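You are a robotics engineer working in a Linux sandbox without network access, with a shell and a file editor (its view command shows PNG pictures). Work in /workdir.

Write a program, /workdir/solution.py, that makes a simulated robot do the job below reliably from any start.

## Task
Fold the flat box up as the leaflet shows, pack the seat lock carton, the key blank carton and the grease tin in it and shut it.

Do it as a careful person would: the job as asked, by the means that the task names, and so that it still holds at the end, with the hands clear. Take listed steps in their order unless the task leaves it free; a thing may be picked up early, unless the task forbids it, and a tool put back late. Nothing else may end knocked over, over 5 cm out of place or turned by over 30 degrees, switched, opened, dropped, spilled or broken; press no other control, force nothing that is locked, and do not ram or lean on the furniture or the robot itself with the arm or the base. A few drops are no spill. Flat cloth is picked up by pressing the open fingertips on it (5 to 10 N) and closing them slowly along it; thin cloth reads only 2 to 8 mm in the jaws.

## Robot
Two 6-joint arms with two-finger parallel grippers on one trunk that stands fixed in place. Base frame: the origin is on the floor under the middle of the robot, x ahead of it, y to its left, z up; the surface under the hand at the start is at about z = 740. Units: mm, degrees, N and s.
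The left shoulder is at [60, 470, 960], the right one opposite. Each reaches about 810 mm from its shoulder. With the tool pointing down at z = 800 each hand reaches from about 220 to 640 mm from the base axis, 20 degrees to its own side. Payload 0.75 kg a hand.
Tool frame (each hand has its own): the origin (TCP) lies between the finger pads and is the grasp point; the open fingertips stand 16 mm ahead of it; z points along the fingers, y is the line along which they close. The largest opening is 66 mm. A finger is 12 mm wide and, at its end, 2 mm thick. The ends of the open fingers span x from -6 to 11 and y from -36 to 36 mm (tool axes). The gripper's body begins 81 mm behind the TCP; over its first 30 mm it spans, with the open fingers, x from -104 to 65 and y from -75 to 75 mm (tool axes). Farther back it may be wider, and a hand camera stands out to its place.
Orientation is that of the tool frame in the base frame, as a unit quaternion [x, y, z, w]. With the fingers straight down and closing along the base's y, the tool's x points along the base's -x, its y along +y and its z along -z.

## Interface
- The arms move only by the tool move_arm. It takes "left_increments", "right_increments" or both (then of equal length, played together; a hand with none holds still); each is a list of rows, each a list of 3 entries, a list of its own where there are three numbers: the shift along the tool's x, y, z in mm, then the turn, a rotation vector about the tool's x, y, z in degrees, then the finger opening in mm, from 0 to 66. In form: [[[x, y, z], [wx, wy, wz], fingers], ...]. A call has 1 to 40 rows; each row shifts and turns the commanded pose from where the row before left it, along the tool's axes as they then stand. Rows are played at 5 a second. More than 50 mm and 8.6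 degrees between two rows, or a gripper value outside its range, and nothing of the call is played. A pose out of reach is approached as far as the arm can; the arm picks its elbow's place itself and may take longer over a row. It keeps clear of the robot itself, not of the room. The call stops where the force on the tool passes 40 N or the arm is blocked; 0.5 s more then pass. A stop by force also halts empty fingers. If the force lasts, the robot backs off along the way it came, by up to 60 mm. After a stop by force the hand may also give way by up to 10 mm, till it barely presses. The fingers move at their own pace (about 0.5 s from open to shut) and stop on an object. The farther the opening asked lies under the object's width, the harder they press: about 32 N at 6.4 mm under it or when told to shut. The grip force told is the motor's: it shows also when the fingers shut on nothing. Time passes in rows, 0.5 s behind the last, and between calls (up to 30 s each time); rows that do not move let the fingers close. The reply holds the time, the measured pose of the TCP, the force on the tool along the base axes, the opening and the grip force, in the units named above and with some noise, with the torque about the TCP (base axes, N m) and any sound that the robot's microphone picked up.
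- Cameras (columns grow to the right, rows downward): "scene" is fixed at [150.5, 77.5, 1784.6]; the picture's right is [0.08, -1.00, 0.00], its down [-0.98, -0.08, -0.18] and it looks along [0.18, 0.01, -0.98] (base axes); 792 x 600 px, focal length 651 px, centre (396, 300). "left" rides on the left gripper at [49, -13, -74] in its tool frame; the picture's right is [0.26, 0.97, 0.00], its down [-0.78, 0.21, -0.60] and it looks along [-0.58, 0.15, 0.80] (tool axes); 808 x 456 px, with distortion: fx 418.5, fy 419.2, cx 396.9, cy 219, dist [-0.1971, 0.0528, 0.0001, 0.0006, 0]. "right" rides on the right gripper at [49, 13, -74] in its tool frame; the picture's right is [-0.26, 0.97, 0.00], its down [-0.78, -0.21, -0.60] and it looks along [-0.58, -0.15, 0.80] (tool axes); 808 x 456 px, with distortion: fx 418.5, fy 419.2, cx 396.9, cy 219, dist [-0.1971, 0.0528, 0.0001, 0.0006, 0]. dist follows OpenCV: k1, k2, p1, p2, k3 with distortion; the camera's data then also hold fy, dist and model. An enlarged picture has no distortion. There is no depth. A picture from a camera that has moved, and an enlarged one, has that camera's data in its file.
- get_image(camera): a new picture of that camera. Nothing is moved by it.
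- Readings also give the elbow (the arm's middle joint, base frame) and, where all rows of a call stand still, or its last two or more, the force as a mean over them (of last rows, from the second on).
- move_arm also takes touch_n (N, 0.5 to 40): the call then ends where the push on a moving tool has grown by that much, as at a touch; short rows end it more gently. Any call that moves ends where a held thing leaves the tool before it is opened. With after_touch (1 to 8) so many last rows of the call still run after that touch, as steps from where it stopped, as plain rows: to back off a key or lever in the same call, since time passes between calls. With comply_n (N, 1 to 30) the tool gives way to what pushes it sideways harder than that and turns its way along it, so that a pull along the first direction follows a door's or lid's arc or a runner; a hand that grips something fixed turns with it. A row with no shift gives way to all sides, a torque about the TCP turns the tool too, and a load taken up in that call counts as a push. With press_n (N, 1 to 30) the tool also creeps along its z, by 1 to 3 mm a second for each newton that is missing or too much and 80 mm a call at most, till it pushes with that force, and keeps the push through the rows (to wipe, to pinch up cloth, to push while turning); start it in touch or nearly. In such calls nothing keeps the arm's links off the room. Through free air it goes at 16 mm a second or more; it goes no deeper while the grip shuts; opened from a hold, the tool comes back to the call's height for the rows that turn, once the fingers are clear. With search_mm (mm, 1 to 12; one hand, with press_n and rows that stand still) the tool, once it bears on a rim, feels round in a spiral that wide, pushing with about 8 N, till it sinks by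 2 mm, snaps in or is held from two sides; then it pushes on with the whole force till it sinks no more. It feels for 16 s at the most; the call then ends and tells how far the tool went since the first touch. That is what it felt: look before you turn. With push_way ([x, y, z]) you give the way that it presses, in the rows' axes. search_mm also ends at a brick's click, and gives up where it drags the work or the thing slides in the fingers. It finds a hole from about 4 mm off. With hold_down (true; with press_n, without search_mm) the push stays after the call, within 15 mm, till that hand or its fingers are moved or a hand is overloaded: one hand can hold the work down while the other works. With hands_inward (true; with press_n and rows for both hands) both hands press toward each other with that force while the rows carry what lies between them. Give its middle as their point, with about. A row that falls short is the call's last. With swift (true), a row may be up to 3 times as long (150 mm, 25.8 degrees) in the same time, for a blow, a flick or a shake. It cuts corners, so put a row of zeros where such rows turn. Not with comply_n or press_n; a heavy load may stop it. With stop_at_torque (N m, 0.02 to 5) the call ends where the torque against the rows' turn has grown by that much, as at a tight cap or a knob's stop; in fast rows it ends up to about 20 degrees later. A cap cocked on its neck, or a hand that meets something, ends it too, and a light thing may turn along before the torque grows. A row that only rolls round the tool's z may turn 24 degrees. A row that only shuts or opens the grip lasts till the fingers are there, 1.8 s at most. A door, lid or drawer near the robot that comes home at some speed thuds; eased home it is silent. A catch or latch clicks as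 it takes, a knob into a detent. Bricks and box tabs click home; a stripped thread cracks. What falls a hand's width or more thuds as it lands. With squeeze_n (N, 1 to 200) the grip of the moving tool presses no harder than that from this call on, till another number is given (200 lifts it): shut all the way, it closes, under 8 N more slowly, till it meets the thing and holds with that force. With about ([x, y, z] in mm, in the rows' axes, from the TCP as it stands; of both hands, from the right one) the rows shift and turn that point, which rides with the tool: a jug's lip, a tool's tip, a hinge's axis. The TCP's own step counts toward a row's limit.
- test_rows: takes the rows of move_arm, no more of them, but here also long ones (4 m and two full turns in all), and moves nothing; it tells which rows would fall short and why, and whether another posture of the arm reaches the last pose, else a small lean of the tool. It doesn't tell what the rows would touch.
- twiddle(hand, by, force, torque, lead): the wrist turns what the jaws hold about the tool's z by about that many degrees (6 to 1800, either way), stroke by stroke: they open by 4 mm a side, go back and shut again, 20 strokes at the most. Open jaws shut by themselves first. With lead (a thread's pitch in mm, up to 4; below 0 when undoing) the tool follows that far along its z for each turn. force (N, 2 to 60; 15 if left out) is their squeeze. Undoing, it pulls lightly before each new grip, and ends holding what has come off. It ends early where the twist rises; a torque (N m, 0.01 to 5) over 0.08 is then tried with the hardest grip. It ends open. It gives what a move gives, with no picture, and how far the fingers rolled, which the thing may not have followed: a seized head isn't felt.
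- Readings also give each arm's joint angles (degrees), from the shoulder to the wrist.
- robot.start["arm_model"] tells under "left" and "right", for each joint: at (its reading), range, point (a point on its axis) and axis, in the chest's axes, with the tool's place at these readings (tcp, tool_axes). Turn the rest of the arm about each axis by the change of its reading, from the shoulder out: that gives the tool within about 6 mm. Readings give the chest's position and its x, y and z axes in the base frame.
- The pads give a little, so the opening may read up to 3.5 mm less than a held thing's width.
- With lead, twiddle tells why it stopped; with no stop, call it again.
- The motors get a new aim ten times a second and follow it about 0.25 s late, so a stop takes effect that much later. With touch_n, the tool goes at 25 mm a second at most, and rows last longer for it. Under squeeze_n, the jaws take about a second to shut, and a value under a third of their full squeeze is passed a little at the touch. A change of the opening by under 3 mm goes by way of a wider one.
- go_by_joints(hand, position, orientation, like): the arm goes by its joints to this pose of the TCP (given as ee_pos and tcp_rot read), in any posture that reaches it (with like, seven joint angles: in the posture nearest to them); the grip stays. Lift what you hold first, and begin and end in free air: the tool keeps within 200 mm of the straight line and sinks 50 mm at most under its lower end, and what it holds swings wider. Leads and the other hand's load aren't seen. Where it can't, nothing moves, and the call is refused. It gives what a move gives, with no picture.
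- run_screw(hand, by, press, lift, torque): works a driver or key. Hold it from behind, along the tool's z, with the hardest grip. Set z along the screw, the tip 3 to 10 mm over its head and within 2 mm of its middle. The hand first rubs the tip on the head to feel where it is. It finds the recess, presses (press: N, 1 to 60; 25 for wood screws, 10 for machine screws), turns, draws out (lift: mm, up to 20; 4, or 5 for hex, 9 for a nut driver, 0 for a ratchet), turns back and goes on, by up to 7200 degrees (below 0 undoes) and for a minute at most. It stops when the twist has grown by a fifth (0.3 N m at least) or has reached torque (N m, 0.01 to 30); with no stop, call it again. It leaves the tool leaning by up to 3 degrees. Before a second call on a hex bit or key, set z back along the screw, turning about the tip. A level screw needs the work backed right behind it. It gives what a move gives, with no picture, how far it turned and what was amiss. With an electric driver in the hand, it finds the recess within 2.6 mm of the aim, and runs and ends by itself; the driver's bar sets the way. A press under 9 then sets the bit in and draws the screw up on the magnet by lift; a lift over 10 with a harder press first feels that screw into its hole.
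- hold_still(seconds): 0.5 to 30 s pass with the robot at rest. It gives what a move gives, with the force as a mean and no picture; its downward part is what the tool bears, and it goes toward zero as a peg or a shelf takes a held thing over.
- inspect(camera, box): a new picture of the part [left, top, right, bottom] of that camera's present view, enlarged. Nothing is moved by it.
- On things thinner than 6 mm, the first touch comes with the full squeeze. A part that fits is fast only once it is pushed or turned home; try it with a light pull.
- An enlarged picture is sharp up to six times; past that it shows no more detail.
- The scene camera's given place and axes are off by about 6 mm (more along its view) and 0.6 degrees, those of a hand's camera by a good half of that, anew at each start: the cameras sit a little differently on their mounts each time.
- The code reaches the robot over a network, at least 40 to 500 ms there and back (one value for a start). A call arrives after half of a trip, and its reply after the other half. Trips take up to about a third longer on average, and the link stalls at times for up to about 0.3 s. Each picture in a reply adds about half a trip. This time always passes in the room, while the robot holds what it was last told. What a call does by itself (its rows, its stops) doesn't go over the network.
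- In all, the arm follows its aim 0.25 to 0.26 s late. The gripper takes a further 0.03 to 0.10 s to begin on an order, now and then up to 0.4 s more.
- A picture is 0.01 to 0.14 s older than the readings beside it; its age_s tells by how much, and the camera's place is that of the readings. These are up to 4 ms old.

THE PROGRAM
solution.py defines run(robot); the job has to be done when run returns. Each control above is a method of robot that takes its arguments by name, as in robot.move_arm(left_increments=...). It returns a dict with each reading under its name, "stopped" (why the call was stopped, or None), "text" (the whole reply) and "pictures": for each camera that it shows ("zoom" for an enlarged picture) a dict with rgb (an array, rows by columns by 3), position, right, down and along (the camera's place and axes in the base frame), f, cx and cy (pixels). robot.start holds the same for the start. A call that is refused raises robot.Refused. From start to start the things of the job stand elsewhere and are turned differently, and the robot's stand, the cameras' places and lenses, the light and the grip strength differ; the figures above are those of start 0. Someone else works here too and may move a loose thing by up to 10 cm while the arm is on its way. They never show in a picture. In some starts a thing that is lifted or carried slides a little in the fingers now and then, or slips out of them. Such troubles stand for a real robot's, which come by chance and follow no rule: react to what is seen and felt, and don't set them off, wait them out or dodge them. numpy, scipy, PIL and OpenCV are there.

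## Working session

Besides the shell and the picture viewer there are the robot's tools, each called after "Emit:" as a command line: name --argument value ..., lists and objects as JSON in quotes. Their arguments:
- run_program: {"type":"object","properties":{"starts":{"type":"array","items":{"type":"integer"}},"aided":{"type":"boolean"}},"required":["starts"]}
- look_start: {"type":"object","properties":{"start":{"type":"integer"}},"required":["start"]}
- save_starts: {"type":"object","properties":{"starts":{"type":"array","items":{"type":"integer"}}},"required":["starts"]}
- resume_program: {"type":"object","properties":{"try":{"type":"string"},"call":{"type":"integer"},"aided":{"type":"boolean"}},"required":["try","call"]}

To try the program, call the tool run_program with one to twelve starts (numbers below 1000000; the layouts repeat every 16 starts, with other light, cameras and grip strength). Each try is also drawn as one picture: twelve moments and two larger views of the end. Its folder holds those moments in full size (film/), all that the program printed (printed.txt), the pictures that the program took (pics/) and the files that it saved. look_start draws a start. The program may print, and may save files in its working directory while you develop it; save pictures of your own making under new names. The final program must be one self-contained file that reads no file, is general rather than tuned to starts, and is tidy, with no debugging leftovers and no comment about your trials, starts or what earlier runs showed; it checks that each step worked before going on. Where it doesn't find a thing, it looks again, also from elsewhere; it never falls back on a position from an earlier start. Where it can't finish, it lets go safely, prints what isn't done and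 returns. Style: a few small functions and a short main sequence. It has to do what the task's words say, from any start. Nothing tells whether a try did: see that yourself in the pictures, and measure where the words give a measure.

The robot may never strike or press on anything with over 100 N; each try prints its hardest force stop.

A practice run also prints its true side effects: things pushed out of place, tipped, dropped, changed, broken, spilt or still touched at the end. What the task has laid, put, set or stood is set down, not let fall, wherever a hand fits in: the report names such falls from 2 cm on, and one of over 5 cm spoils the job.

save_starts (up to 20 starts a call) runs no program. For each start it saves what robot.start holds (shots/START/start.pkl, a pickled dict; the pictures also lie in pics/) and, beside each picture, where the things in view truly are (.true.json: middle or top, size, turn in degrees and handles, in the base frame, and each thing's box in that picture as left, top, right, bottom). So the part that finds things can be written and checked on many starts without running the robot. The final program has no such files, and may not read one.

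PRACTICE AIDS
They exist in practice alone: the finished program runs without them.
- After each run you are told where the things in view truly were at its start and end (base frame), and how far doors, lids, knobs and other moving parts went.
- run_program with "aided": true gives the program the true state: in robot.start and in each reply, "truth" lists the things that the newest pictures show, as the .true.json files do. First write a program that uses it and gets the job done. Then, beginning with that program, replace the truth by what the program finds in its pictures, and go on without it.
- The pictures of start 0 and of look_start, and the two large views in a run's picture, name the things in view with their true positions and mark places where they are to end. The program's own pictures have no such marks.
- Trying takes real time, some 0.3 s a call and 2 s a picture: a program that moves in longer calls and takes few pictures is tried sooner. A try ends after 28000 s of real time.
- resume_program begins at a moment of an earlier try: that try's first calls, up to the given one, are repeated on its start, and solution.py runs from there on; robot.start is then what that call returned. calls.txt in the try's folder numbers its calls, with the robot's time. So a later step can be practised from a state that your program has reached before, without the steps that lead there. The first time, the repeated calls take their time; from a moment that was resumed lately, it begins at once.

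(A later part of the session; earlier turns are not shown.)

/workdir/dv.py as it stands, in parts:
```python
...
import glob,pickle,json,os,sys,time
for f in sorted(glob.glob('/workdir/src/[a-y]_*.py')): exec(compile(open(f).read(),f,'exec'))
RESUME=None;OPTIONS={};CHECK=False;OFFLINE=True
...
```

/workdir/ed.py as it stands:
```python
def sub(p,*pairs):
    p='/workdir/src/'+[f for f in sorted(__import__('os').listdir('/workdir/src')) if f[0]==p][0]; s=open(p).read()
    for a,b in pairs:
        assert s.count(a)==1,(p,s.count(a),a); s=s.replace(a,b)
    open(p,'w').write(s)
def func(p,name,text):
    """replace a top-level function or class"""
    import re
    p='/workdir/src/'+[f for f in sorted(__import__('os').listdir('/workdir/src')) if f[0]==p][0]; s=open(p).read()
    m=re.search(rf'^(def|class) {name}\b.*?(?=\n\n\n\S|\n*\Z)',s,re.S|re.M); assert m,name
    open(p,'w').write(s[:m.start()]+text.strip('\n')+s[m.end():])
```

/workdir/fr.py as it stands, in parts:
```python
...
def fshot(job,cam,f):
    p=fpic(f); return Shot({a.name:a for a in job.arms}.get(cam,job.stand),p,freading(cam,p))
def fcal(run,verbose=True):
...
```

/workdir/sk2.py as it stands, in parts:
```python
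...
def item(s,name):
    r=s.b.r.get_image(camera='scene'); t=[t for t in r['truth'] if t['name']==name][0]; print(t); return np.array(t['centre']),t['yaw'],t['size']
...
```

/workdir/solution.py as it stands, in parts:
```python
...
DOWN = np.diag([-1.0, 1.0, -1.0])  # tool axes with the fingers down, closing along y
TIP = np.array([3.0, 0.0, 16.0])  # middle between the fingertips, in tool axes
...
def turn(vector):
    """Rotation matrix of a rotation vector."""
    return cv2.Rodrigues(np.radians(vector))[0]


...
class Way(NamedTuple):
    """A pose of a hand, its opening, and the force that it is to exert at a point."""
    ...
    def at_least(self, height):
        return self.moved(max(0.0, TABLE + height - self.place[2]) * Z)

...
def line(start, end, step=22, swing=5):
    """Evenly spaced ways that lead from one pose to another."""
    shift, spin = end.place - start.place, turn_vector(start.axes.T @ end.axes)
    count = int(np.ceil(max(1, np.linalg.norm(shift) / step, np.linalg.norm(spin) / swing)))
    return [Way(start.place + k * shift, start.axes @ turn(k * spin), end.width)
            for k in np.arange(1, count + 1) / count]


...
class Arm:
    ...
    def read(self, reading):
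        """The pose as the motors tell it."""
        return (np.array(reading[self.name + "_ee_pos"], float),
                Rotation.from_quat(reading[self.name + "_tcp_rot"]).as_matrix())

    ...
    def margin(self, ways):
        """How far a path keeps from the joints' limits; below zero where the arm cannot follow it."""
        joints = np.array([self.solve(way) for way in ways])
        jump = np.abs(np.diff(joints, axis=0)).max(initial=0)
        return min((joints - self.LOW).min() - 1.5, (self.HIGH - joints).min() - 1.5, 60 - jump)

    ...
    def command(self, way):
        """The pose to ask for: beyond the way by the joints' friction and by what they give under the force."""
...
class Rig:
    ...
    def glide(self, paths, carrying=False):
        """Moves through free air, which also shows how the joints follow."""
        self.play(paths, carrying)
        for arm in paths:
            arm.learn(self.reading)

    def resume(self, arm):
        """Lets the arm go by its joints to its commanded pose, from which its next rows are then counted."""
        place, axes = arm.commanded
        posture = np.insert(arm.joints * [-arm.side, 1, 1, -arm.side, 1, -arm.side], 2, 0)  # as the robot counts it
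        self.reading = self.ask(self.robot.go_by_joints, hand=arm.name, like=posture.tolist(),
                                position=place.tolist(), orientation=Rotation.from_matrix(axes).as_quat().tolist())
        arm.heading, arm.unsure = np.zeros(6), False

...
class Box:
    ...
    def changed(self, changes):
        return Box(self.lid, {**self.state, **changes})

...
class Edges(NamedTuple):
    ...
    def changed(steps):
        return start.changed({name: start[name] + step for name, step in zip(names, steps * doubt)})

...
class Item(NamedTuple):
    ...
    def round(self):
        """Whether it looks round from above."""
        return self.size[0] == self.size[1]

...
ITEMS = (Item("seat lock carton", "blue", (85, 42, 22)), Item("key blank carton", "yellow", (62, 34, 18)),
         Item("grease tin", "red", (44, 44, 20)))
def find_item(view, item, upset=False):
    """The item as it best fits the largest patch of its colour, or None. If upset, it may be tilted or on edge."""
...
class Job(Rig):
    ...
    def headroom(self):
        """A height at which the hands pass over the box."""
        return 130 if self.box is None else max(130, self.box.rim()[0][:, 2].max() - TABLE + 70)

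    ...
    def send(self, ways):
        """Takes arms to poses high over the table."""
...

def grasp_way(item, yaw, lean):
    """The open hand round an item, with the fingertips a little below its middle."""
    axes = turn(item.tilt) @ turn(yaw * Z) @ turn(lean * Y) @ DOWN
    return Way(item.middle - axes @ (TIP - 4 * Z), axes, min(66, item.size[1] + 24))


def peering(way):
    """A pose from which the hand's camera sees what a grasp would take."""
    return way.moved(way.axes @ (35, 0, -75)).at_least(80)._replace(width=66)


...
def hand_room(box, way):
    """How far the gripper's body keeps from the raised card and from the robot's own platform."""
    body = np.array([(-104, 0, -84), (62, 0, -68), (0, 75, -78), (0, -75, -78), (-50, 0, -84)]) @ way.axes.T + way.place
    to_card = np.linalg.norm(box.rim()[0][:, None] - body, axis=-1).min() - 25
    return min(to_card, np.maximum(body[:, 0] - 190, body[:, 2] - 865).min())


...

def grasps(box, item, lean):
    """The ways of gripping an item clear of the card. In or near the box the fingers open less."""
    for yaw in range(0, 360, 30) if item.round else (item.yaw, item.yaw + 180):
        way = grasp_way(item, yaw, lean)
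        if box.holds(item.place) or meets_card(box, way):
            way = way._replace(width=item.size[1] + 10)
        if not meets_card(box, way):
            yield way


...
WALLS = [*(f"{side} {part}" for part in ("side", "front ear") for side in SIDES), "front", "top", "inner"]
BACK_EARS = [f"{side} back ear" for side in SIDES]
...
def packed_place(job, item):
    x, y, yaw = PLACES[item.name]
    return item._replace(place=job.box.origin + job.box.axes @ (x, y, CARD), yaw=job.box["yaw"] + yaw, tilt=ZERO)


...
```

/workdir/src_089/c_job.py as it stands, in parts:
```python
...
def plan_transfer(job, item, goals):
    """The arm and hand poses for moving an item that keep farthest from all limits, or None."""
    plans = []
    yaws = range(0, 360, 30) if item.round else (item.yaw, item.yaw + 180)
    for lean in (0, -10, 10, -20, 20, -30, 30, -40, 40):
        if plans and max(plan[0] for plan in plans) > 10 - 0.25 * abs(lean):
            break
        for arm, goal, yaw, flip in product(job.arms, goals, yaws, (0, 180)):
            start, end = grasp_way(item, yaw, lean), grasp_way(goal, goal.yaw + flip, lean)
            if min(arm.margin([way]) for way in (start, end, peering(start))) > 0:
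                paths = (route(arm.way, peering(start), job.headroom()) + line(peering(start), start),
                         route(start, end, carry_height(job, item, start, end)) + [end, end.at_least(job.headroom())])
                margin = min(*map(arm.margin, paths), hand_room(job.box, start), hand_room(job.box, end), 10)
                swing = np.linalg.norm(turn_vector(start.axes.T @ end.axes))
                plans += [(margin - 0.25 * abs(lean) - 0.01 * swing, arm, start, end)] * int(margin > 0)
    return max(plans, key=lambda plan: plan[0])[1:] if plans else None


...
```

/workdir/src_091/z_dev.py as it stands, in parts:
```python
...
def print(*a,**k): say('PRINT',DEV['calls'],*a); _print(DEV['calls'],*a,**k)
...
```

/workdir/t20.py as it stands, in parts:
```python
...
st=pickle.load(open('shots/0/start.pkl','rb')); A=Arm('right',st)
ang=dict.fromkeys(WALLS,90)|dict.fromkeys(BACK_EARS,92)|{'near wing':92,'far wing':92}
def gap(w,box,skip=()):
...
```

View /workdir/pics/ends.png

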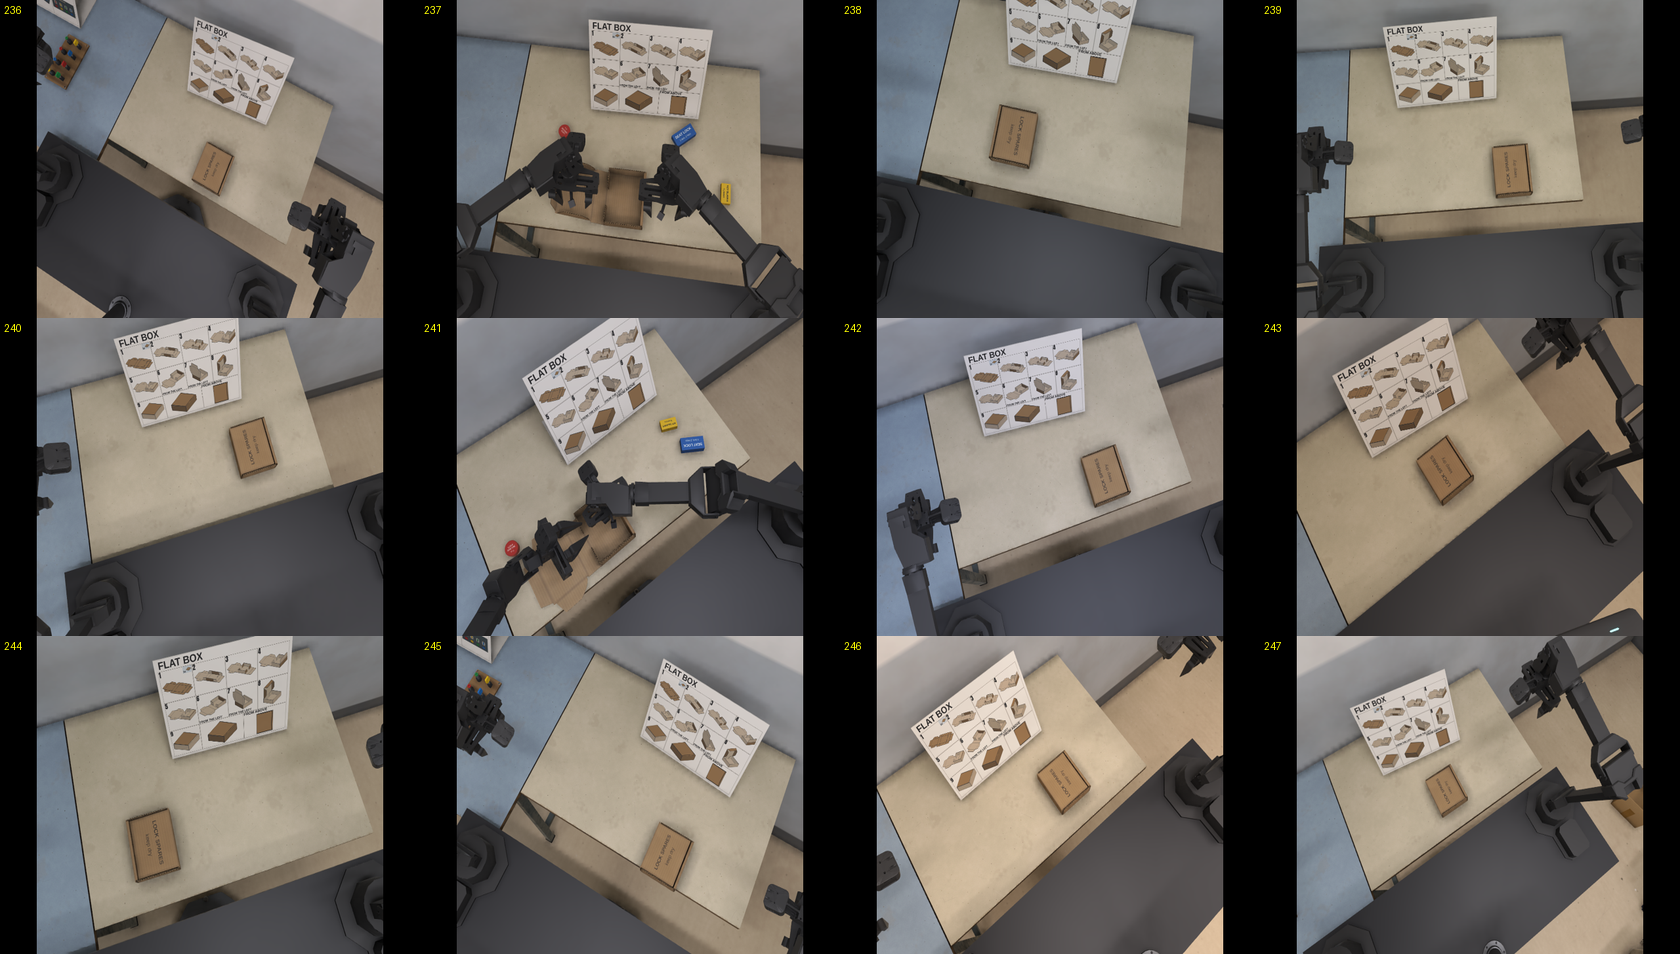

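```bash
cd /workdir && sed -n '/^def plan_transfer/,/^def close_in/p' solution.py; sed -n '/^def bare_table/,/^def make_room/p' solution.py | head -60; sed -n '/^def pack/,$p' solution.py | tail -62; grep -n "def withdraw" -A26 solution.py; grep -n "def send" -A22 solution.py
```

```text
def plan_transfer(job, item, goals):
    """The arm and hand poses for moving an item that keep farthest from all limits, or None."""
    plans = []
    for lean in (0, -10, 10, -20, 20, -30, 30, -40, 40):
        if plans and max(plan[0] for plan in plans) > 10 - 0.25 * abs(lean):
            break
        ends = [grasp_way(goal, goal.yaw + flip, lean) for goal in goals for flip in (0, 180)]
        for arm, start, end in product(job.arms, grasps(job.box, item, lean), ends):
            if min(arm.margin([way]) for way in (start, end, peering(start))) > 0:
                paths = (route(arm.way, peering(start), job.headroom()) + line(peering(start), start),
                         route(start, end, carry_height(job, item, start, end)) + [end, end.at_least(job.headroom())])
                margin = min(*map(arm.margin, paths), hand_room(job.box, start), hand_room(job.box, end), 10)
                swing = np.linalg.norm(turn_vector(start.axes.T @ end.axes))
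                plans += [(margin - 0.25 * abs(lean) - 0.01 * swing, arm, start, end)] * int(margin > 0)
    return max(plans, key=lambda plan: plan[0])[1:] if plans else None


def set_down(job, arm, item, way, height):
    way = way._replace(width=0)
    job.travel(arm, way.moved(Z), height, carrying=True)
    job.play({arm: [way.moved(-Z)]}, carrying=True)
    if arm.measured(job.reading)[2] > way.place[2] + 10:
        raise Setback(f"something is in the way of the {item.name}")
    job.grip(arm, item.size[1] + 5)
    job.go(arm, way.moved(70 * way.up)._replace(width=item.size[1] + 5), 18)


def close_in(job, item, goals):
def bare_table(top, things):
    """The even stretches of the table's colour that lie round some things, and so end at the table's edges."""
    rings = [grown(thing, 14) & ~grown(thing, 3) & top.clear for thing in map(top.covered, things)]
    if not np.any(rings):
        return rings[0]
    tones = np.stack([top.tan, top.red - top.green, top.green], -1)
    alike = abs(tones - np.median(tones[np.any(rings, 0)], axis=0)) < (0.09, 0.04, 0.4)
    even = cv2.morphologyEx(tones, cv2.MORPH_GRADIENT, disc(1)) < (0.06, 0.04, 0.07)
    stretches = ndimage.label(ndimage.binary_opening((alike & even).all(-1)))[0]
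    chosen = [np.bincount(stretches[ring & (stretches > 0)], minlength=1).argmax() for ring in rings]
    return ndimage.binary_closing(np.isin(stretches, chosen) & (stretches > 0))


def station(job, y):
    """The box square to the robot, at some y of its own."""
    return job.box.changed({"x": WORK_X, "y": y * job.box.lid, "yaw": 0})


def work_area(job, top, y):
    """What the box covers on its way to a station, and what the hands take up round it."""
    solids = [corners for share in np.linspace(0, 1, 8) for corners in between(job.box, station(job, y), share).slabs()]
    areas = [np.array([(WORK_X + x, end * job.box.lid, TABLE) for x in (-half, half) for end in ends])
             for half, *ends in WORK_AREAS]
    return top.covered(solids + areas)


def free_spots(job, top, item, y):
    """Some places for an item on bare table, off the work area. One on edge is set down so tilted that it lies down."""
    free = bare_table(top, (job.box.slabs(), [item.corners()])) | grown(top.covered([item.corners()]), 4)
    room = np.ones(((item.size[0] + 24) // 4, (max(item.size[1:]) + 36) // 4), np.uint8)
    fits = cv2.erode(np.uint8(free & ~grown(work_area(job, top, y), 4)), room, borderValue=0)
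    places = top.camera.on_plane(np.argwhere(fits)[:, ::-1].astype(float), TABLE)
    places = places[places[:, 0] > WORK_X]
    order = np.linalg.norm(places - (450, np.copysign(270, item.place[1]), TABLE), axis=1).argsort()
    return [item._replace(place=place, yaw=0.0, tilt=roll * X)
            for place in places[order[:40:13]] for roll in ((-40, 40) if item.on_edge else (0,))]


def put_aside(job, item, y):
    """Moves an item to a free spot, looking from one place after another for one that an arm reaches."""
    for view in job.survey():
        spots = free_spots(job, view.from_above(), item, y)
        if plan_transfer(job, item, spots):
            return transfer(job, item, spots)
    raise Setback(f"there is no place for the {item.name}")


def make_room(job, y):
def packed_place(job, item):
    x, y, yaw = PLACES[item.name]
    return item._replace(place=job.box.origin + job.box.axes @ (x, y, CARD), yaw=job.box["yaw"] + yaw, tilt=ZERO)


def lies_well(job, item):
    """Whether an item is in the box, clear of the lid's wings and flap and of the places of those still to come."""
    outline = job.box.plan(item.corners())
    low, high = outline.min(0), outline.max(0)
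    places = [job.box.plan(packed_place(job, other).corners()) for other in ITEMS if other.name not in job.packed]
    return (low > (-75, -55)).all() and (high < (75, 69)).all() and not any(
        (low < place.max(0) + 3).all() and (high > place.min(0) - 3).all() for place in places)


def pack(job):
    """Sets the items on their places in the box, one by one, till all are seen to lie there."""
    for _ in range(12):
        try:
            bring(job, PACK_Y, 0.7 * SLACK)
            goods = search(job, ITEMS)
            job.look()
            job.packed &= {item.name for item in goods if lies_well(job, item)}
            waiting = [item for item in goods if item.name not in job.packed]
            if not waiting:
                return
            item, goals = waiting[0], [packed_place(job, waiting[0])]
            if plan_transfer(job, item, goals):
                transfer(job, item, goals)
                job.packed.add(item.name)
            else:
                put_aside(job, item, PACK_Y)
        except Setback as setback:
            print(f"Packing: {setback}")
            job.withdraw()
    raise Unfinished("the goods do not go into the box")


def run(robot):
    job = Job(robot)
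    try:
        calibrate(job)
        make_room(job, TRAY_Y)
        for step in TRAY_FOLDS:
            fold(job, step)
        lock(job)
        for step in LID_FOLDS:
            fold(job, step)
        pack(job)
        fold(job, SHUTTING)
        job.park()
        print("The box is folded, packed and shut.")
    except (Unfinished, Setback, robot.Refused) as reason:
        with suppress(Setback, robot.Refused):
            job.withdraw()
        missing = [f"the {item.name} is not packed" for item in ITEMS if item.name not in job.packed]
        print(f"Not done ({reason}):", ", ".join(["the box is not folded"] * (not job.locked) + missing
                                                 + ["the lid is not shut"]))
814:    def withdraw(self):
815-        """Gets both hands off the box after a setback, the holding one last."""
816-        for arm in self.arms:
817-            if arm is not self.holder and arm.way.place[2] < TABLE + 150:
818-                free = arm.way.moved(ZERO)._replace(width=max(arm.way.width, 30))
819-                for ways in ([free, free], line(free, free.moved(15 * Z - 45 * free.axes[:, 2]))):
820-                    self.send_rows([row for way in ways for row in rows_for({arm: way})])
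821-        self.release()
822-
823-    def send(self, ways):
824-        """Takes arms to poses high over the table."""
825-        paths = {}
826-        for arm, way in ways.items():
827-            path = route(arm.way, way, self.headroom())
828-            path += line(path[-1], way)
829-            if arm.margin(path) < 0:
830-                rise = line(arm.way, arm.way.at_least(self.headroom()))
831-                if arm.margin(rise) > 0:
832-                    self.glide({arm: rise})
833-                arm.commanded = arm.command(way)
834-                self.resume(arm)
835-            elif np.linalg.norm(arm.way.place - way.place) > 1:
836-                paths[arm] = path
837-        if paths:
838-            self.glide(paths)
839-        for arm in ways:
840-            if arm.unsure and not self.holder:
233:    def send_rows(self, rows, **options):
234-        """Plays rows for some arms. Tells why they were stopped; both arms are then commanded to where they are."""
235-        increments = {arm.name + "_increments": [row[arm] for row in rows] for arm in rows[0]}
236-        self.reading = self.ask(self.robot.move_arm, **increments, **options)
237-        stop = self.reading["stopped"] or ("out of reach" in self.reading["text"] and "out of reach")
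238-        for arm in self.arms if stop else ():
239-            arm.adopt(self.reading)
240-        return stop
241-
242-    def play(self, paths, carrying=False):
243-        """Moves arms along lists of ways, together. Card that lets go of a finger is no reason to give up."""
244-        for arm, ways in paths.items():
245-            if arm.margin(ways) < 0:
246-                raise Setback(f"out of the {arm.name} arm's reach")
247-        length = max(len(ways) for ways in paths.values())
248-        steps = [{arm: ways[min(i, len(ways) - 1)] for arm, ways in paths.items()} for i in range(length)]
249-        rows = [(i, row) for i, step in enumerate(steps) for row in rows_for(step)]
250-        for first in range(0, len(rows), 40):
251-            ends = {arm: arm.way for arm in self.arms}
252-            stop = self.send_rows([row for _, row in rows[first:first + 40]])
253-            if stop and (carrying or "held thing" not in stop):
254-                raise Setback(stop)
255-            if stop:
--
823:    def send(self, ways):
824-        """Takes arms to poses high over the table."""
825-        paths = {}
826-        for arm, way in ways.items():
827-            path = route(arm.way, way, self.headroom())
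828-            path += line(path[-1], way)
829-            if arm.margin(path) < 0:
830-                rise = line(arm.way, arm.way.at_least(self.headroom()))
831-                if arm.margin(rise) > 0:
832-                    self.glide({arm: rise})
833-                arm.commanded = arm.command(way)
834-                self.resume(arm)
835-            elif np.linalg.norm(arm.way.place - way.place) > 1:
836-                paths[arm] = path
837-        if paths:
838-            self.glide(paths)
839-        for arm in ways:
840-            if arm.unsure and not self.holder:
841-                self.resume(arm)
842-
843-    def park(self):
844-        self.send({arm: waiting(arm)[0] for arm in self.arms})
845-
```

```bash
cd /workdir && grep -n "def release" -A24 solution.py; grep -n "self.resume\|job.resume\|unsure" solution.py; sed -n '/^def hand_room/,/^def meets_card/p;/^def peering/,/^def carry_height/p' solution.py; grep -n "def margin" -A22 solution.py; cat > t39.py <<'E'
exec(open('fr.py').read())
job,S,rest=fcal('091_start237',False)
job.box=job.box.changed({'x':388,'y':-3,'yaw':0,**dict.fromkeys(WALLS,90.0),**dict.fromkeys(BACK_EARS,90.0),'back':23,'flap':50,'far wing':91,'near wing':91})
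it=ITEMS[0]._replace(place=np.array([619,-203,740.]),yaw=-53.0)
n,c,f=[r for r in rest if r[1]=='zoom'][-1]; print(find_item(fshot(job,c,f),ITEMS[0]))
arm=job.arms[1]; goal=packed_place(job,it)
for lean in (0,-10,10,-20,20,-30,30,-40,40):
    for st in grasps(job.box,it,lean):
        print(lean,st.axes[:,0].round(1),'start',round(arm.margin([st]),1),'peer',round(arm.margin([peering(st)]),1),'line',round(arm.margin(line(peering(st),st)),1),'ends',[round(arm.margin([grasp_way(goal,goal.yaw+fl,lean)]),1) for fl in (0,180)],'room',round(hand_room(job.box,st)))
E
timeout 60 python3 t39.py
```

```text
808:    def release(self):
809-        arm, way, self.holder = self.holder, self.hold_way, None
810-        if arm:
811-            self.play({arm: [way._replace(force=share * way.force) for share in (.6, .2, -.1)]})
812-            self.go(arm, way.moved(70 * Z))
813-
814-    def withdraw(self):
815-        """Gets both hands off the box after a setback, the holding one last."""
816-        for arm in self.arms:
817-            if arm is not self.holder and arm.way.place[2] < TABLE + 150:
818-                free = arm.way.moved(ZERO)._replace(width=max(arm.way.width, 30))
819-                for ways in ([free, free], line(free, free.moved(15 * Z - 45 * free.axes[:, 2]))):
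820-                    self.send_rows([row for way in ways for row in rows_for({arm: way})])
821-        self.release()
822-
823-    def send(self, ways):
824-        """Takes arms to poses high over the table."""
825-        paths = {}
826-        for arm, way in ways.items():
827-            path = route(arm.way, way, self.headroom())
828-            path += line(path[-1], way)
829-            if arm.margin(path) < 0:
830-                rise = line(arm.way, arm.way.at_least(self.headroom()))
831-                if arm.margin(rise) > 0:
832-                    self.glide({arm: rise})
181:        self.joints, self.heading, self.unsure = self.inverse(*self.read(reading)), np.zeros(6), True
202:        self.unsure |= np.abs(miss).max() > 2
203:        turned = (np.abs(self.heading) > 0.99) & (not self.unsure)
272:        arm.heading, arm.unsure = np.zeros(6), False
834:                self.resume(arm)
840:            if arm.unsure and not self.holder:
841:                self.resume(arm)
def peering(way):
    """A pose from which the hand's camera sees what a grasp would take."""
    return way.moved(way.axes @ (35, 0, -75)).at_least(80)._replace(width=66)


def carry_height(job, item, start, end):
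def hand_room(box, way):
    """How far the gripper's body keeps from the raised card and from the robot's own platform."""
    body = np.array([(-104, 0, -84), (62, 0, -68), (0, 75, -78), (0, -75, -78), (-50, 0, -84)]) @ way.axes.T + way.place
    to_card = np.linalg.norm(box.rim()[0][:, None] - body, axis=-1).min() - 25
    return min(to_card, np.maximum(body[:, 0] - 190, body[:, 2] - 865).min())


def meets_card(box, way):
161:    def margin(self, ways):
162-        """How far a path keeps from the joints' limits; below zero where the arm cannot follow it."""
163-        joints = np.array([self.solve(way) for way in ways])
164-        jump = np.abs(np.diff(joints, axis=0)).max(initial=0)
165-        return min((joints - self.LOW).min() - 1.5, (self.HIGH - joints).min() - 1.5, 60 - jump)
166-
167-    def hides(self, way, eye, points):
168-        """The share of some points that the arm would hide from an eye."""
169-        place, _, origins, _ = self.chain(self.solve(way))
170-        body = np.linspace(origins[[0, 2, 3]], [origins[2], origins[3], place], 8)
171-        gaps = np.linalg.norm(np.cross(unit(points - eye)[:, None, None], body - eye), axis=-1)
172-        return (gaps < (45, 40, 75)).any((1, 2)).mean()
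173-
174-    def aiming(self, axes, target, distance):
175-        """The pose at which the hand's camera sees a target from some distance, clear of the fingers."""
176-        sight = np.array([49, -13 * self.side, -74]) + distance * np.array([-.45, .12 * self.side, .88])
177-        return Way(target - axes @ sight, axes, 66)
178-
179-    def adopt(self, reading):
180-        """Takes the arm to be commanded to where it is, as it is at the start and after a stop."""
181-        self.joints, self.heading, self.unsure = self.inverse(*self.read(reading)), np.zeros(6), True
182-        self.opening = float(np.clip(reading[self.name + "_width"], 0, 66))
183-        self.commanded = self.command(Way(*self.true_pose(self.joints, self.error), self.opening))
None
0 [-0.6  0.8  0. ] start -22.0 peer -22.0 line -22.0 ends [np.float64(-8.4), np.float64(-3.8)] room 122
0 [ 0.6 -0.8  0. ] start -22.0 peer -22.0 line -22.0 ends [np.float64(-8.4), np.float64(-3.8)] room 88
-10 [-0.6  0.8 -0.2] start -22.0 peer -22.0 line -22.0 ends [np.float64(6.7), np.float64(-22.0)] room 107
-10 [ 0.6 -0.8 -0.2] start -22.0 peer -22.0 line -22.0 ends [np.float64(6.7), np.float64(-22.0)] room 111
10 [-0.6  0.8  0.2] start -22.0 peer -22.0 line -22.0 ends [np.float64(-22.0), np.float64(7.6)] room 138
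10 [ 0.6 -0.8  0.2] start -22.0 peer -22.0 line -22.0 ends [np.float64(-22.0), np.float64(7.6)] room 66
-20 [-0.6  0.8 -0.3] start -22.0 peer -22.0 line -22.0 ends [np.float64(10.9), np.float64(-22.0)] room 94
-20 [ 0.6 -0.8 -0.3] start -22.0 peer -22.0 line -22.0 ends [np.float64(10.9), np.float64(-22.0)] room 135
20 [-0.6  0.8  0.3] start -22.0 peer -22.0 line -22.0 ends [np.float64(-22.0), np.float64(11.4)] room 155
20 [ 0.6 -0.8  0.3] start -22.0 peer -22.0 line -22.0 ends [np.float64(-22.0), np.float64(11.4)] room 49
-30 [-0.5  0.7 -0.5] start -22.0 peer -22.0 line -22.0 ends [np.float64(12.8), np.float64(-22.0)] room 85
-30 [ 0.5 -0.7 -0.5] start -22.0 peer -22.0 line -22.0 ends [np.float64(12.8), np.float64(-22.0)] room 159
30 [-0.5  0.7  0.5] start -22.0 peer -22.0 line -22.0 ends [np.float64(-22.0), np.float64(12.9)] room 172
30 [ 0.5 -0.7  0.5] start -22.0 peer -22.0 line -22.0 ends [np.float64(-22.0), np.float64(12.9)] room 41
-40 [-0.5  0.6 -0.6] start -22.0 peer -22.0 line -22.0 ends [np.float64(12.9), np.float64(-22.0)] room 80
-40 [ 0.5 -0.6 -0.6] start -22.0 peer -22.0 line -22.0 ends [np.float64(12.9), np.float64(-22.0)] room 182
40 [-0.5  0.6  0.6] start -22.0 peer -22.0 line -22.0 ends [np.float64(-22.0), np.float64(12.7)] room 188
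40 [ 0.5 -0.6  0.6] start -22.0 peer -22.0 line -22.0 ends [np.float64(-22.0), np.float64(12.7)] room 38
```

```bash
cd /workdir && grep -n "def grasp_way" -A5 solution.py; grep -l "def grasp_way" src/*; grep -l "def send(" src/*; cat > e.py <<'E'
from ed import *
import glob
where=lambda t:[f for f in glob.glob('src/[a-y]_*.py') if t in open(f).read()][0][4]
sub(where('def send('),('''        """Takes arms to poses high over the table."""
        paths = {}
''','''        """Takes arms to poses high over the table. One that cannot go straight there goes last, by its joints."""
        paths, detours = {}, {}
'''),('''                rise = line(arm.way, arm.way.at_least(self.headroom()))
                if arm.margin(rise) > 0:
                    self.glide({arm: rise})
                arm.commanded = arm.command(way)
                self.resume(arm)
            elif np.linalg.norm(arm.way.place - way.place) > 1:
                paths[arm] = path
        if paths:
            self.glide(paths)
''','''                detours[arm] = way
            elif np.linalg.norm(arm.way.place - way.place) > 1:
                paths[arm] = path
        if paths:
            self.glide(paths)
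        for arm, way in detours.items():
            rise = line(arm.way, arm.way.at_least(self.headroom()))
            if arm.margin(rise) > 0:
                self.glide({arm: rise})
            arm.commanded = arm.command(way)
            self.resume(arm)
'''))
sub(where('def grasp_way'),('def grasp_way(item, yaw, lean):','def grasp_way(item, yaw, lean, roll=0):'),
('turn(yaw * Z) @ turn(lean * Y) @ DOWN\n    return Way(item.middle','turn(yaw * Z) @ turn(roll * X) @ turn(lean * Y) @ DOWN\n    return Way(item.middle'),
('def grasps(box, item, lean):','def grasps(box, item, lean, roll):'),
('''    for yaw in range(0, 360, 30) if item.round else (item.yaw, item.yaw + 180):
        way = grasp_way(item, yaw, lean)
''','''    yaws = range(0, 360, 30) if item.round else (item.yaw, item.yaw + 180)
    for yaw, sideways in product(yaws, {roll, -roll}):
        way = grasp_way(item, yaw, lean, sideways)
'''),
('''def plan_transfer(job, item, goals):''','''def needed_roll(job, item):
    """How far the hand must roll sideways to grip an item. Only one at the edge of the arms' reach needs any."""
    for roll, lean, arm in product((0, 6, 12), LEANS, job.arms):
        for way in grasps(job.box, item, lean, roll):
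            if arm.margin([way]) > 0 and arm.margin([peering(way)]) > 0:
                return roll
    return 0


def plan_transfer(job, item, goals):'''),
('''    plans = []
    for lean in (0, -10, 10, -20, 20, -30, 30, -40, 40):
''','''    plans, roll = [], needed_roll(job, item)
    for lean in LEANS:
'''),
('grasps(job.box, item, lean), ends','grasps(job.box, item, lean, roll), ends'),
('def grasp_way(','LEANS = (0, -10, 10, -20, 20, -30, 30, -40, 40)\n\n\ndef grasp_way('))
E
PYTHONPATH=. python3 e.py && ./build final out=final_092.py && diff final_091.py final_092.py | grep -c . ; awk 'length>120' final_092.py; cat > t40.py <<'E'
exec(open('fr.py').read())
job,S,rest=fcal('091_start237',False)
job.box=job.box.changed({'x':388,'y':-3,'yaw':0,**dict.fromkeys(WALLS,90.0),**dict.fromkeys(BACK_EARS,90.0),'back':23,'flap':50,'far wing':91,'near wing':91})
for p,yaw in (((619,-203),-53.),((446,-366),0.),((650,-200),-60.)):
    it=ITEMS[0]._replace(place=np.array([*p,740.]),yaw=yaw); t=time.time()
    r=needed_roll(job,it); pl=plan_transfer(job,it,[packed_place(job,it)])
    pa=plan_transfer(job,it,[it._replace(place=np.array([470,-270,740.]),yaw=0.)])
    print(p,r,pl and (pl[0].name,pl[1].axes[:,2].round(2),[(pl[1].place+pl[1].axes@(TIP+s*33*Y))[2].round(1) for s in(1,-1)]),'aside',bool(pa),round(time.time()-t,1))
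E
timeout 60 python3 t40.py; grep -n "LEANS = " -B8 -A8 final_092.py
```

```text
990:def grasp_way(item, yaw, lean):
991-    """The open hand round an item, with the fingertips a little below its middle."""
992-    axes = turn(item.tilt) @ turn(yaw * Z) @ turn(lean * Y) @ DOWN
993-    return Way(item.middle - axes @ (TIP - 4 * Z), axes, min(66, item.size[1] + 24))
994-
995-
src/c_job.py
src/c_job.py
63
(619, -203) 6 ('right', array([ 0.4, -0.3, -0.9]), [np.float64(744.1), np.float64(751.0)]) aside True 0.2
(446, -366) 0 ('right', array([-0.3,  0. , -0.9]), [np.float64(747.2), np.float64(747.2)]) aside True 0.1
(650, -200) 0 None aside False 0.2
984-    """Roughly where an item is that nowhere lies flat."""
985-    job.packed.discard(item.name)
986-    for view in (*views, job.inside_view()):
987-        if seen := find_item(view, item, upset=True):
988-            return seen._replace(size=item.size)
989-    raise Unfinished(f"the {item.name} cannot be found")
990-
991-
992:LEANS = (0, -10, 10, -20, 20, -30, 30, -40, 40)
993-
994-
995-def grasp_way(item, yaw, lean, roll=0):
996-    """The open hand round an item, with the fingertips a little below its middle."""
997-    axes = turn(item.tilt) @ turn(yaw * Z) @ turn(roll * X) @ turn(lean * Y) @ DOWN
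998-    return Way(item.middle - axes @ (TIP - 4 * Z), axes, min(66, item.size[1] + 24))
999-
1000-
```

```bash
cd /workdir && cp -r src src_092 && cp final_092.py solution.py && python3 -c "import solution"
```

```text
(no output)
```

Emit:
run_program --starts '[241,237]' --aided true

```text
start 241: the program ran to its end; ended at 982 s after 557 calls; force stops 0; side effects: none; picture: runs/092_start241/film.png
truly, at the start (base frame, mm): flat box middle [426.0, -125.0, 741.0], turned 18.0 degrees; seat lock carton middle [430.0, -390.0, 751.0], turned 62.0 degrees; flat box inside top [425.0, -124.0, 743.0], turned 18.0 degrees; key blank carton middle [536.0, -360.0, 749.0], turned 70.0 degrees; grease tin middle [473.0, 241.0, 750.0], turned -93.0 degrees; flat box left front ear middle [354.0, -248.0, 741.0], turned to -0.0 degrees (shut 90.0, open 0.0); flat box lid middle [371.0, 46.0, 741.0], turned to -0.0 degrees (shut 90.0, open 0.0); flat box wall top middle [462.0, -239.0, 741.0], turned to -0.0 degrees (shut 90.0, open 0.0); flat box inner wall middle [470.0, -265.0, 741.0], turned to 0.0 degrees (shut 90.0, open 0.0); flat box back wall middle [398.0, -37.0, 741.0], turned to -0.0 degrees (shut 90.0, open 0.0); flat box front wall middle [454.0, -214.0, 741.0], turned to -0.0 degrees (shut 90.0, open 0.0); flat box left lid wing middle [280.0, 21.0, 741.0], turned to 0.0 degrees (shut 90.0, open 0.0); flat box left back ear middle [298.0, -69.0, 741.0], turned to 0.0 degrees (shut 90.0, open 0.0); flat box left side middle [326.0, -157.0, 741.0], turned to 0.0 degrees (shut 90.0, open 0.0); flat box lid flap middle [346.0, 125.0, 741.0], turned to 0.0 degrees (shut 90.0, open 0.0); flat box right lid wing middle [461.0,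 78.0, 741.0], turned to 0.0 degrees (shut 90.0, open 0.0)
truly, at the end (base frame, mm): flat box middle [388.0, -122.0, 741.0], turned 0.0 degrees; flat box inside top [388.0, -120.0, 743.0], turned 0.0 degrees; flat box wall top middle [388.0, -188.0, 789.0], turned to 89.5 degrees (shut 90.0, open 0.0)
truly, parts that move: flat box left front ear turns from 90 (shut) to 0 (open) degrees: -0 at the start, -10.2 to 141.9 on the way, 89.6 at the end; flat box lid turns from 90 (shut) to 0 (open) degrees: -0 at the start, -0.9 to 92.6 on the way, 92.6 at the end; flat box wall top turns from 90 (shut) to 0 (open) degrees: -0 at the start, -0 to 105 on the way, 89.5 at the end; flat box inner wall turns from 90 (shut) to 0 (open) degrees: 0 at the start, -0.9 to 109.1 on the way, 89.6 at the end; flat box back wall turns from 90 (shut) to 0 (open) degrees: -0 at the start, -0.6 to 90.6 on the way, 87.4 at the end; flat box front wall turns from 90 (shut) to 0 (open) degrees: -0 at the start, -0 to 96.2 on the way, 89.4 at the end; flat box left lid wing turns from 90 (shut) to 0 (open) degrees: 0 at the start, 0 to 172 on the way, 91.1 at the end; flat box left back ear turns from 90 (shut) to 0 (open) degrees: 0 at the start, -10.2 to 172 on the way, 90.5 at the end
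Putting the grease tin aside: missed the grease tin
The box is folded, packed and shut.

start 237: the program ran to its end; ended at 949 s after 561 calls; force stops 0; side effects: none; picture: runs/092_start237/film.png
truly, at the start (base frame, mm): flat box middle [487.0, -47.0, 741.0], turned 11.0 degrees; seat lock carton middle [595.0, -293.0, 751.0], turned -62.0 degrees; flat box inside top [487.0, -45.0, 743.0], turned 11.0 degrees; key blank carton middle [479.0, -297.0, 749.0], turned -114.0 degrees; grease tin middle [583.0, 252.0, 750.0], turned 55.0 degrees; flat box inner wall middle [514.0, -190.0, 741.0], turned to 0.0 degrees (shut 90.0, open 0.0); flat box left front ear middle [402.0, -160.0, 741.0], turned to -0.0 degrees (shut 90.0, open 0.0); flat box wall top middle [509.0, -164.0, 741.0], turned to -0.0 degrees (shut 90.0, open 0.0); flat box front wall middle [504.0, -138.0, 741.0], turned to -0.0 degrees (shut 90.0, open 0.0); flat box left back ear middle [366.0, 24.0, 741.0], turned to 0.0 degrees (shut 90.0, open 0.0); flat box left lid wing middle [359.0, 115.0, 741.0], turned to 0.0 degrees (shut 90.0, open 0.0); flat box left side middle [384.0, -67.0, 741.0], turned to -0.0 degrees (shut 90.0, open 0.0); flat box right front ear middle [608.0, -120.0, 741.0], turned to -0.0 degrees (shut 90.0, open 0.0); flat box lid middle [453.0, 130.0, 741.0], turned to -0.0 degrees (shut 90.0, open 0.0); flat box back wall middle [469.0, 44.0, 741.0], turned to -0.0 degrees (shut 90.0, open 0.0); flat box lid flap middle [437.0, 212.0, 741.0], turned to 0.0 degrees (shut 90.0, open 0.0)
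truly, at the end (base frame, mm): flat box middle [387.0, -118.0, 741.0], turned 1.0 degrees; flat box inside top [387.0, -116.0, 743.0], turned 1.0 degrees; flat box wall top middle [388.0, -184.0, 788.0], turned to 91.1 degrees (shut 90.0, open 0.0)
truly, parts that move: flat box inner wall turns from 90 (shut) to 0 (open) degrees: 0 at the start, 0 to 109.2 on the way, 88 at the end; flat box left front ear turns from 90 (shut) to 0 (open) degrees: -0 at the start, -6.6 to 142.6 on the way, 89.6 at the end; flat box wall top turns from 90 (shut) to 0 (open) degrees: -0 at the start, -0 to 105.8 on the way, 91.1 at the end; flat box front wall turns from 90 (shut) to 0 (open) degrees: -0 at the start, -0 to 97.5 on the way, 89.4 at the end; flat box left back ear turns from 90 (shut) to 0 (open) degrees: 0 at the start, -6.5 to 172 on the way, 91 at the end; flat box left lid wing turns from 90 (shut) to 0 (open) degrees: 0 at the start, 0 to 172 on the way, 90.9 at the end; flat box left side turns from 90 (shut) to 0 (open) degrees: -0 at the start, -0 to 138.4 on the way, 89.6 at the end; flat box right front ear turns from 90 (shut) to 0 (open) degrees: -0 at the start, -1.1 to 138.7 on the way, 89.6 at the end
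Putting the key blank carton aside: missed the key blank carton
The box is folded, packed and shut.
```

```bash
cd /workdir && cp final_091.py solution.py && cmp solution.py runs/091_start247/solution.py && echo restored
```

```text
restored
```

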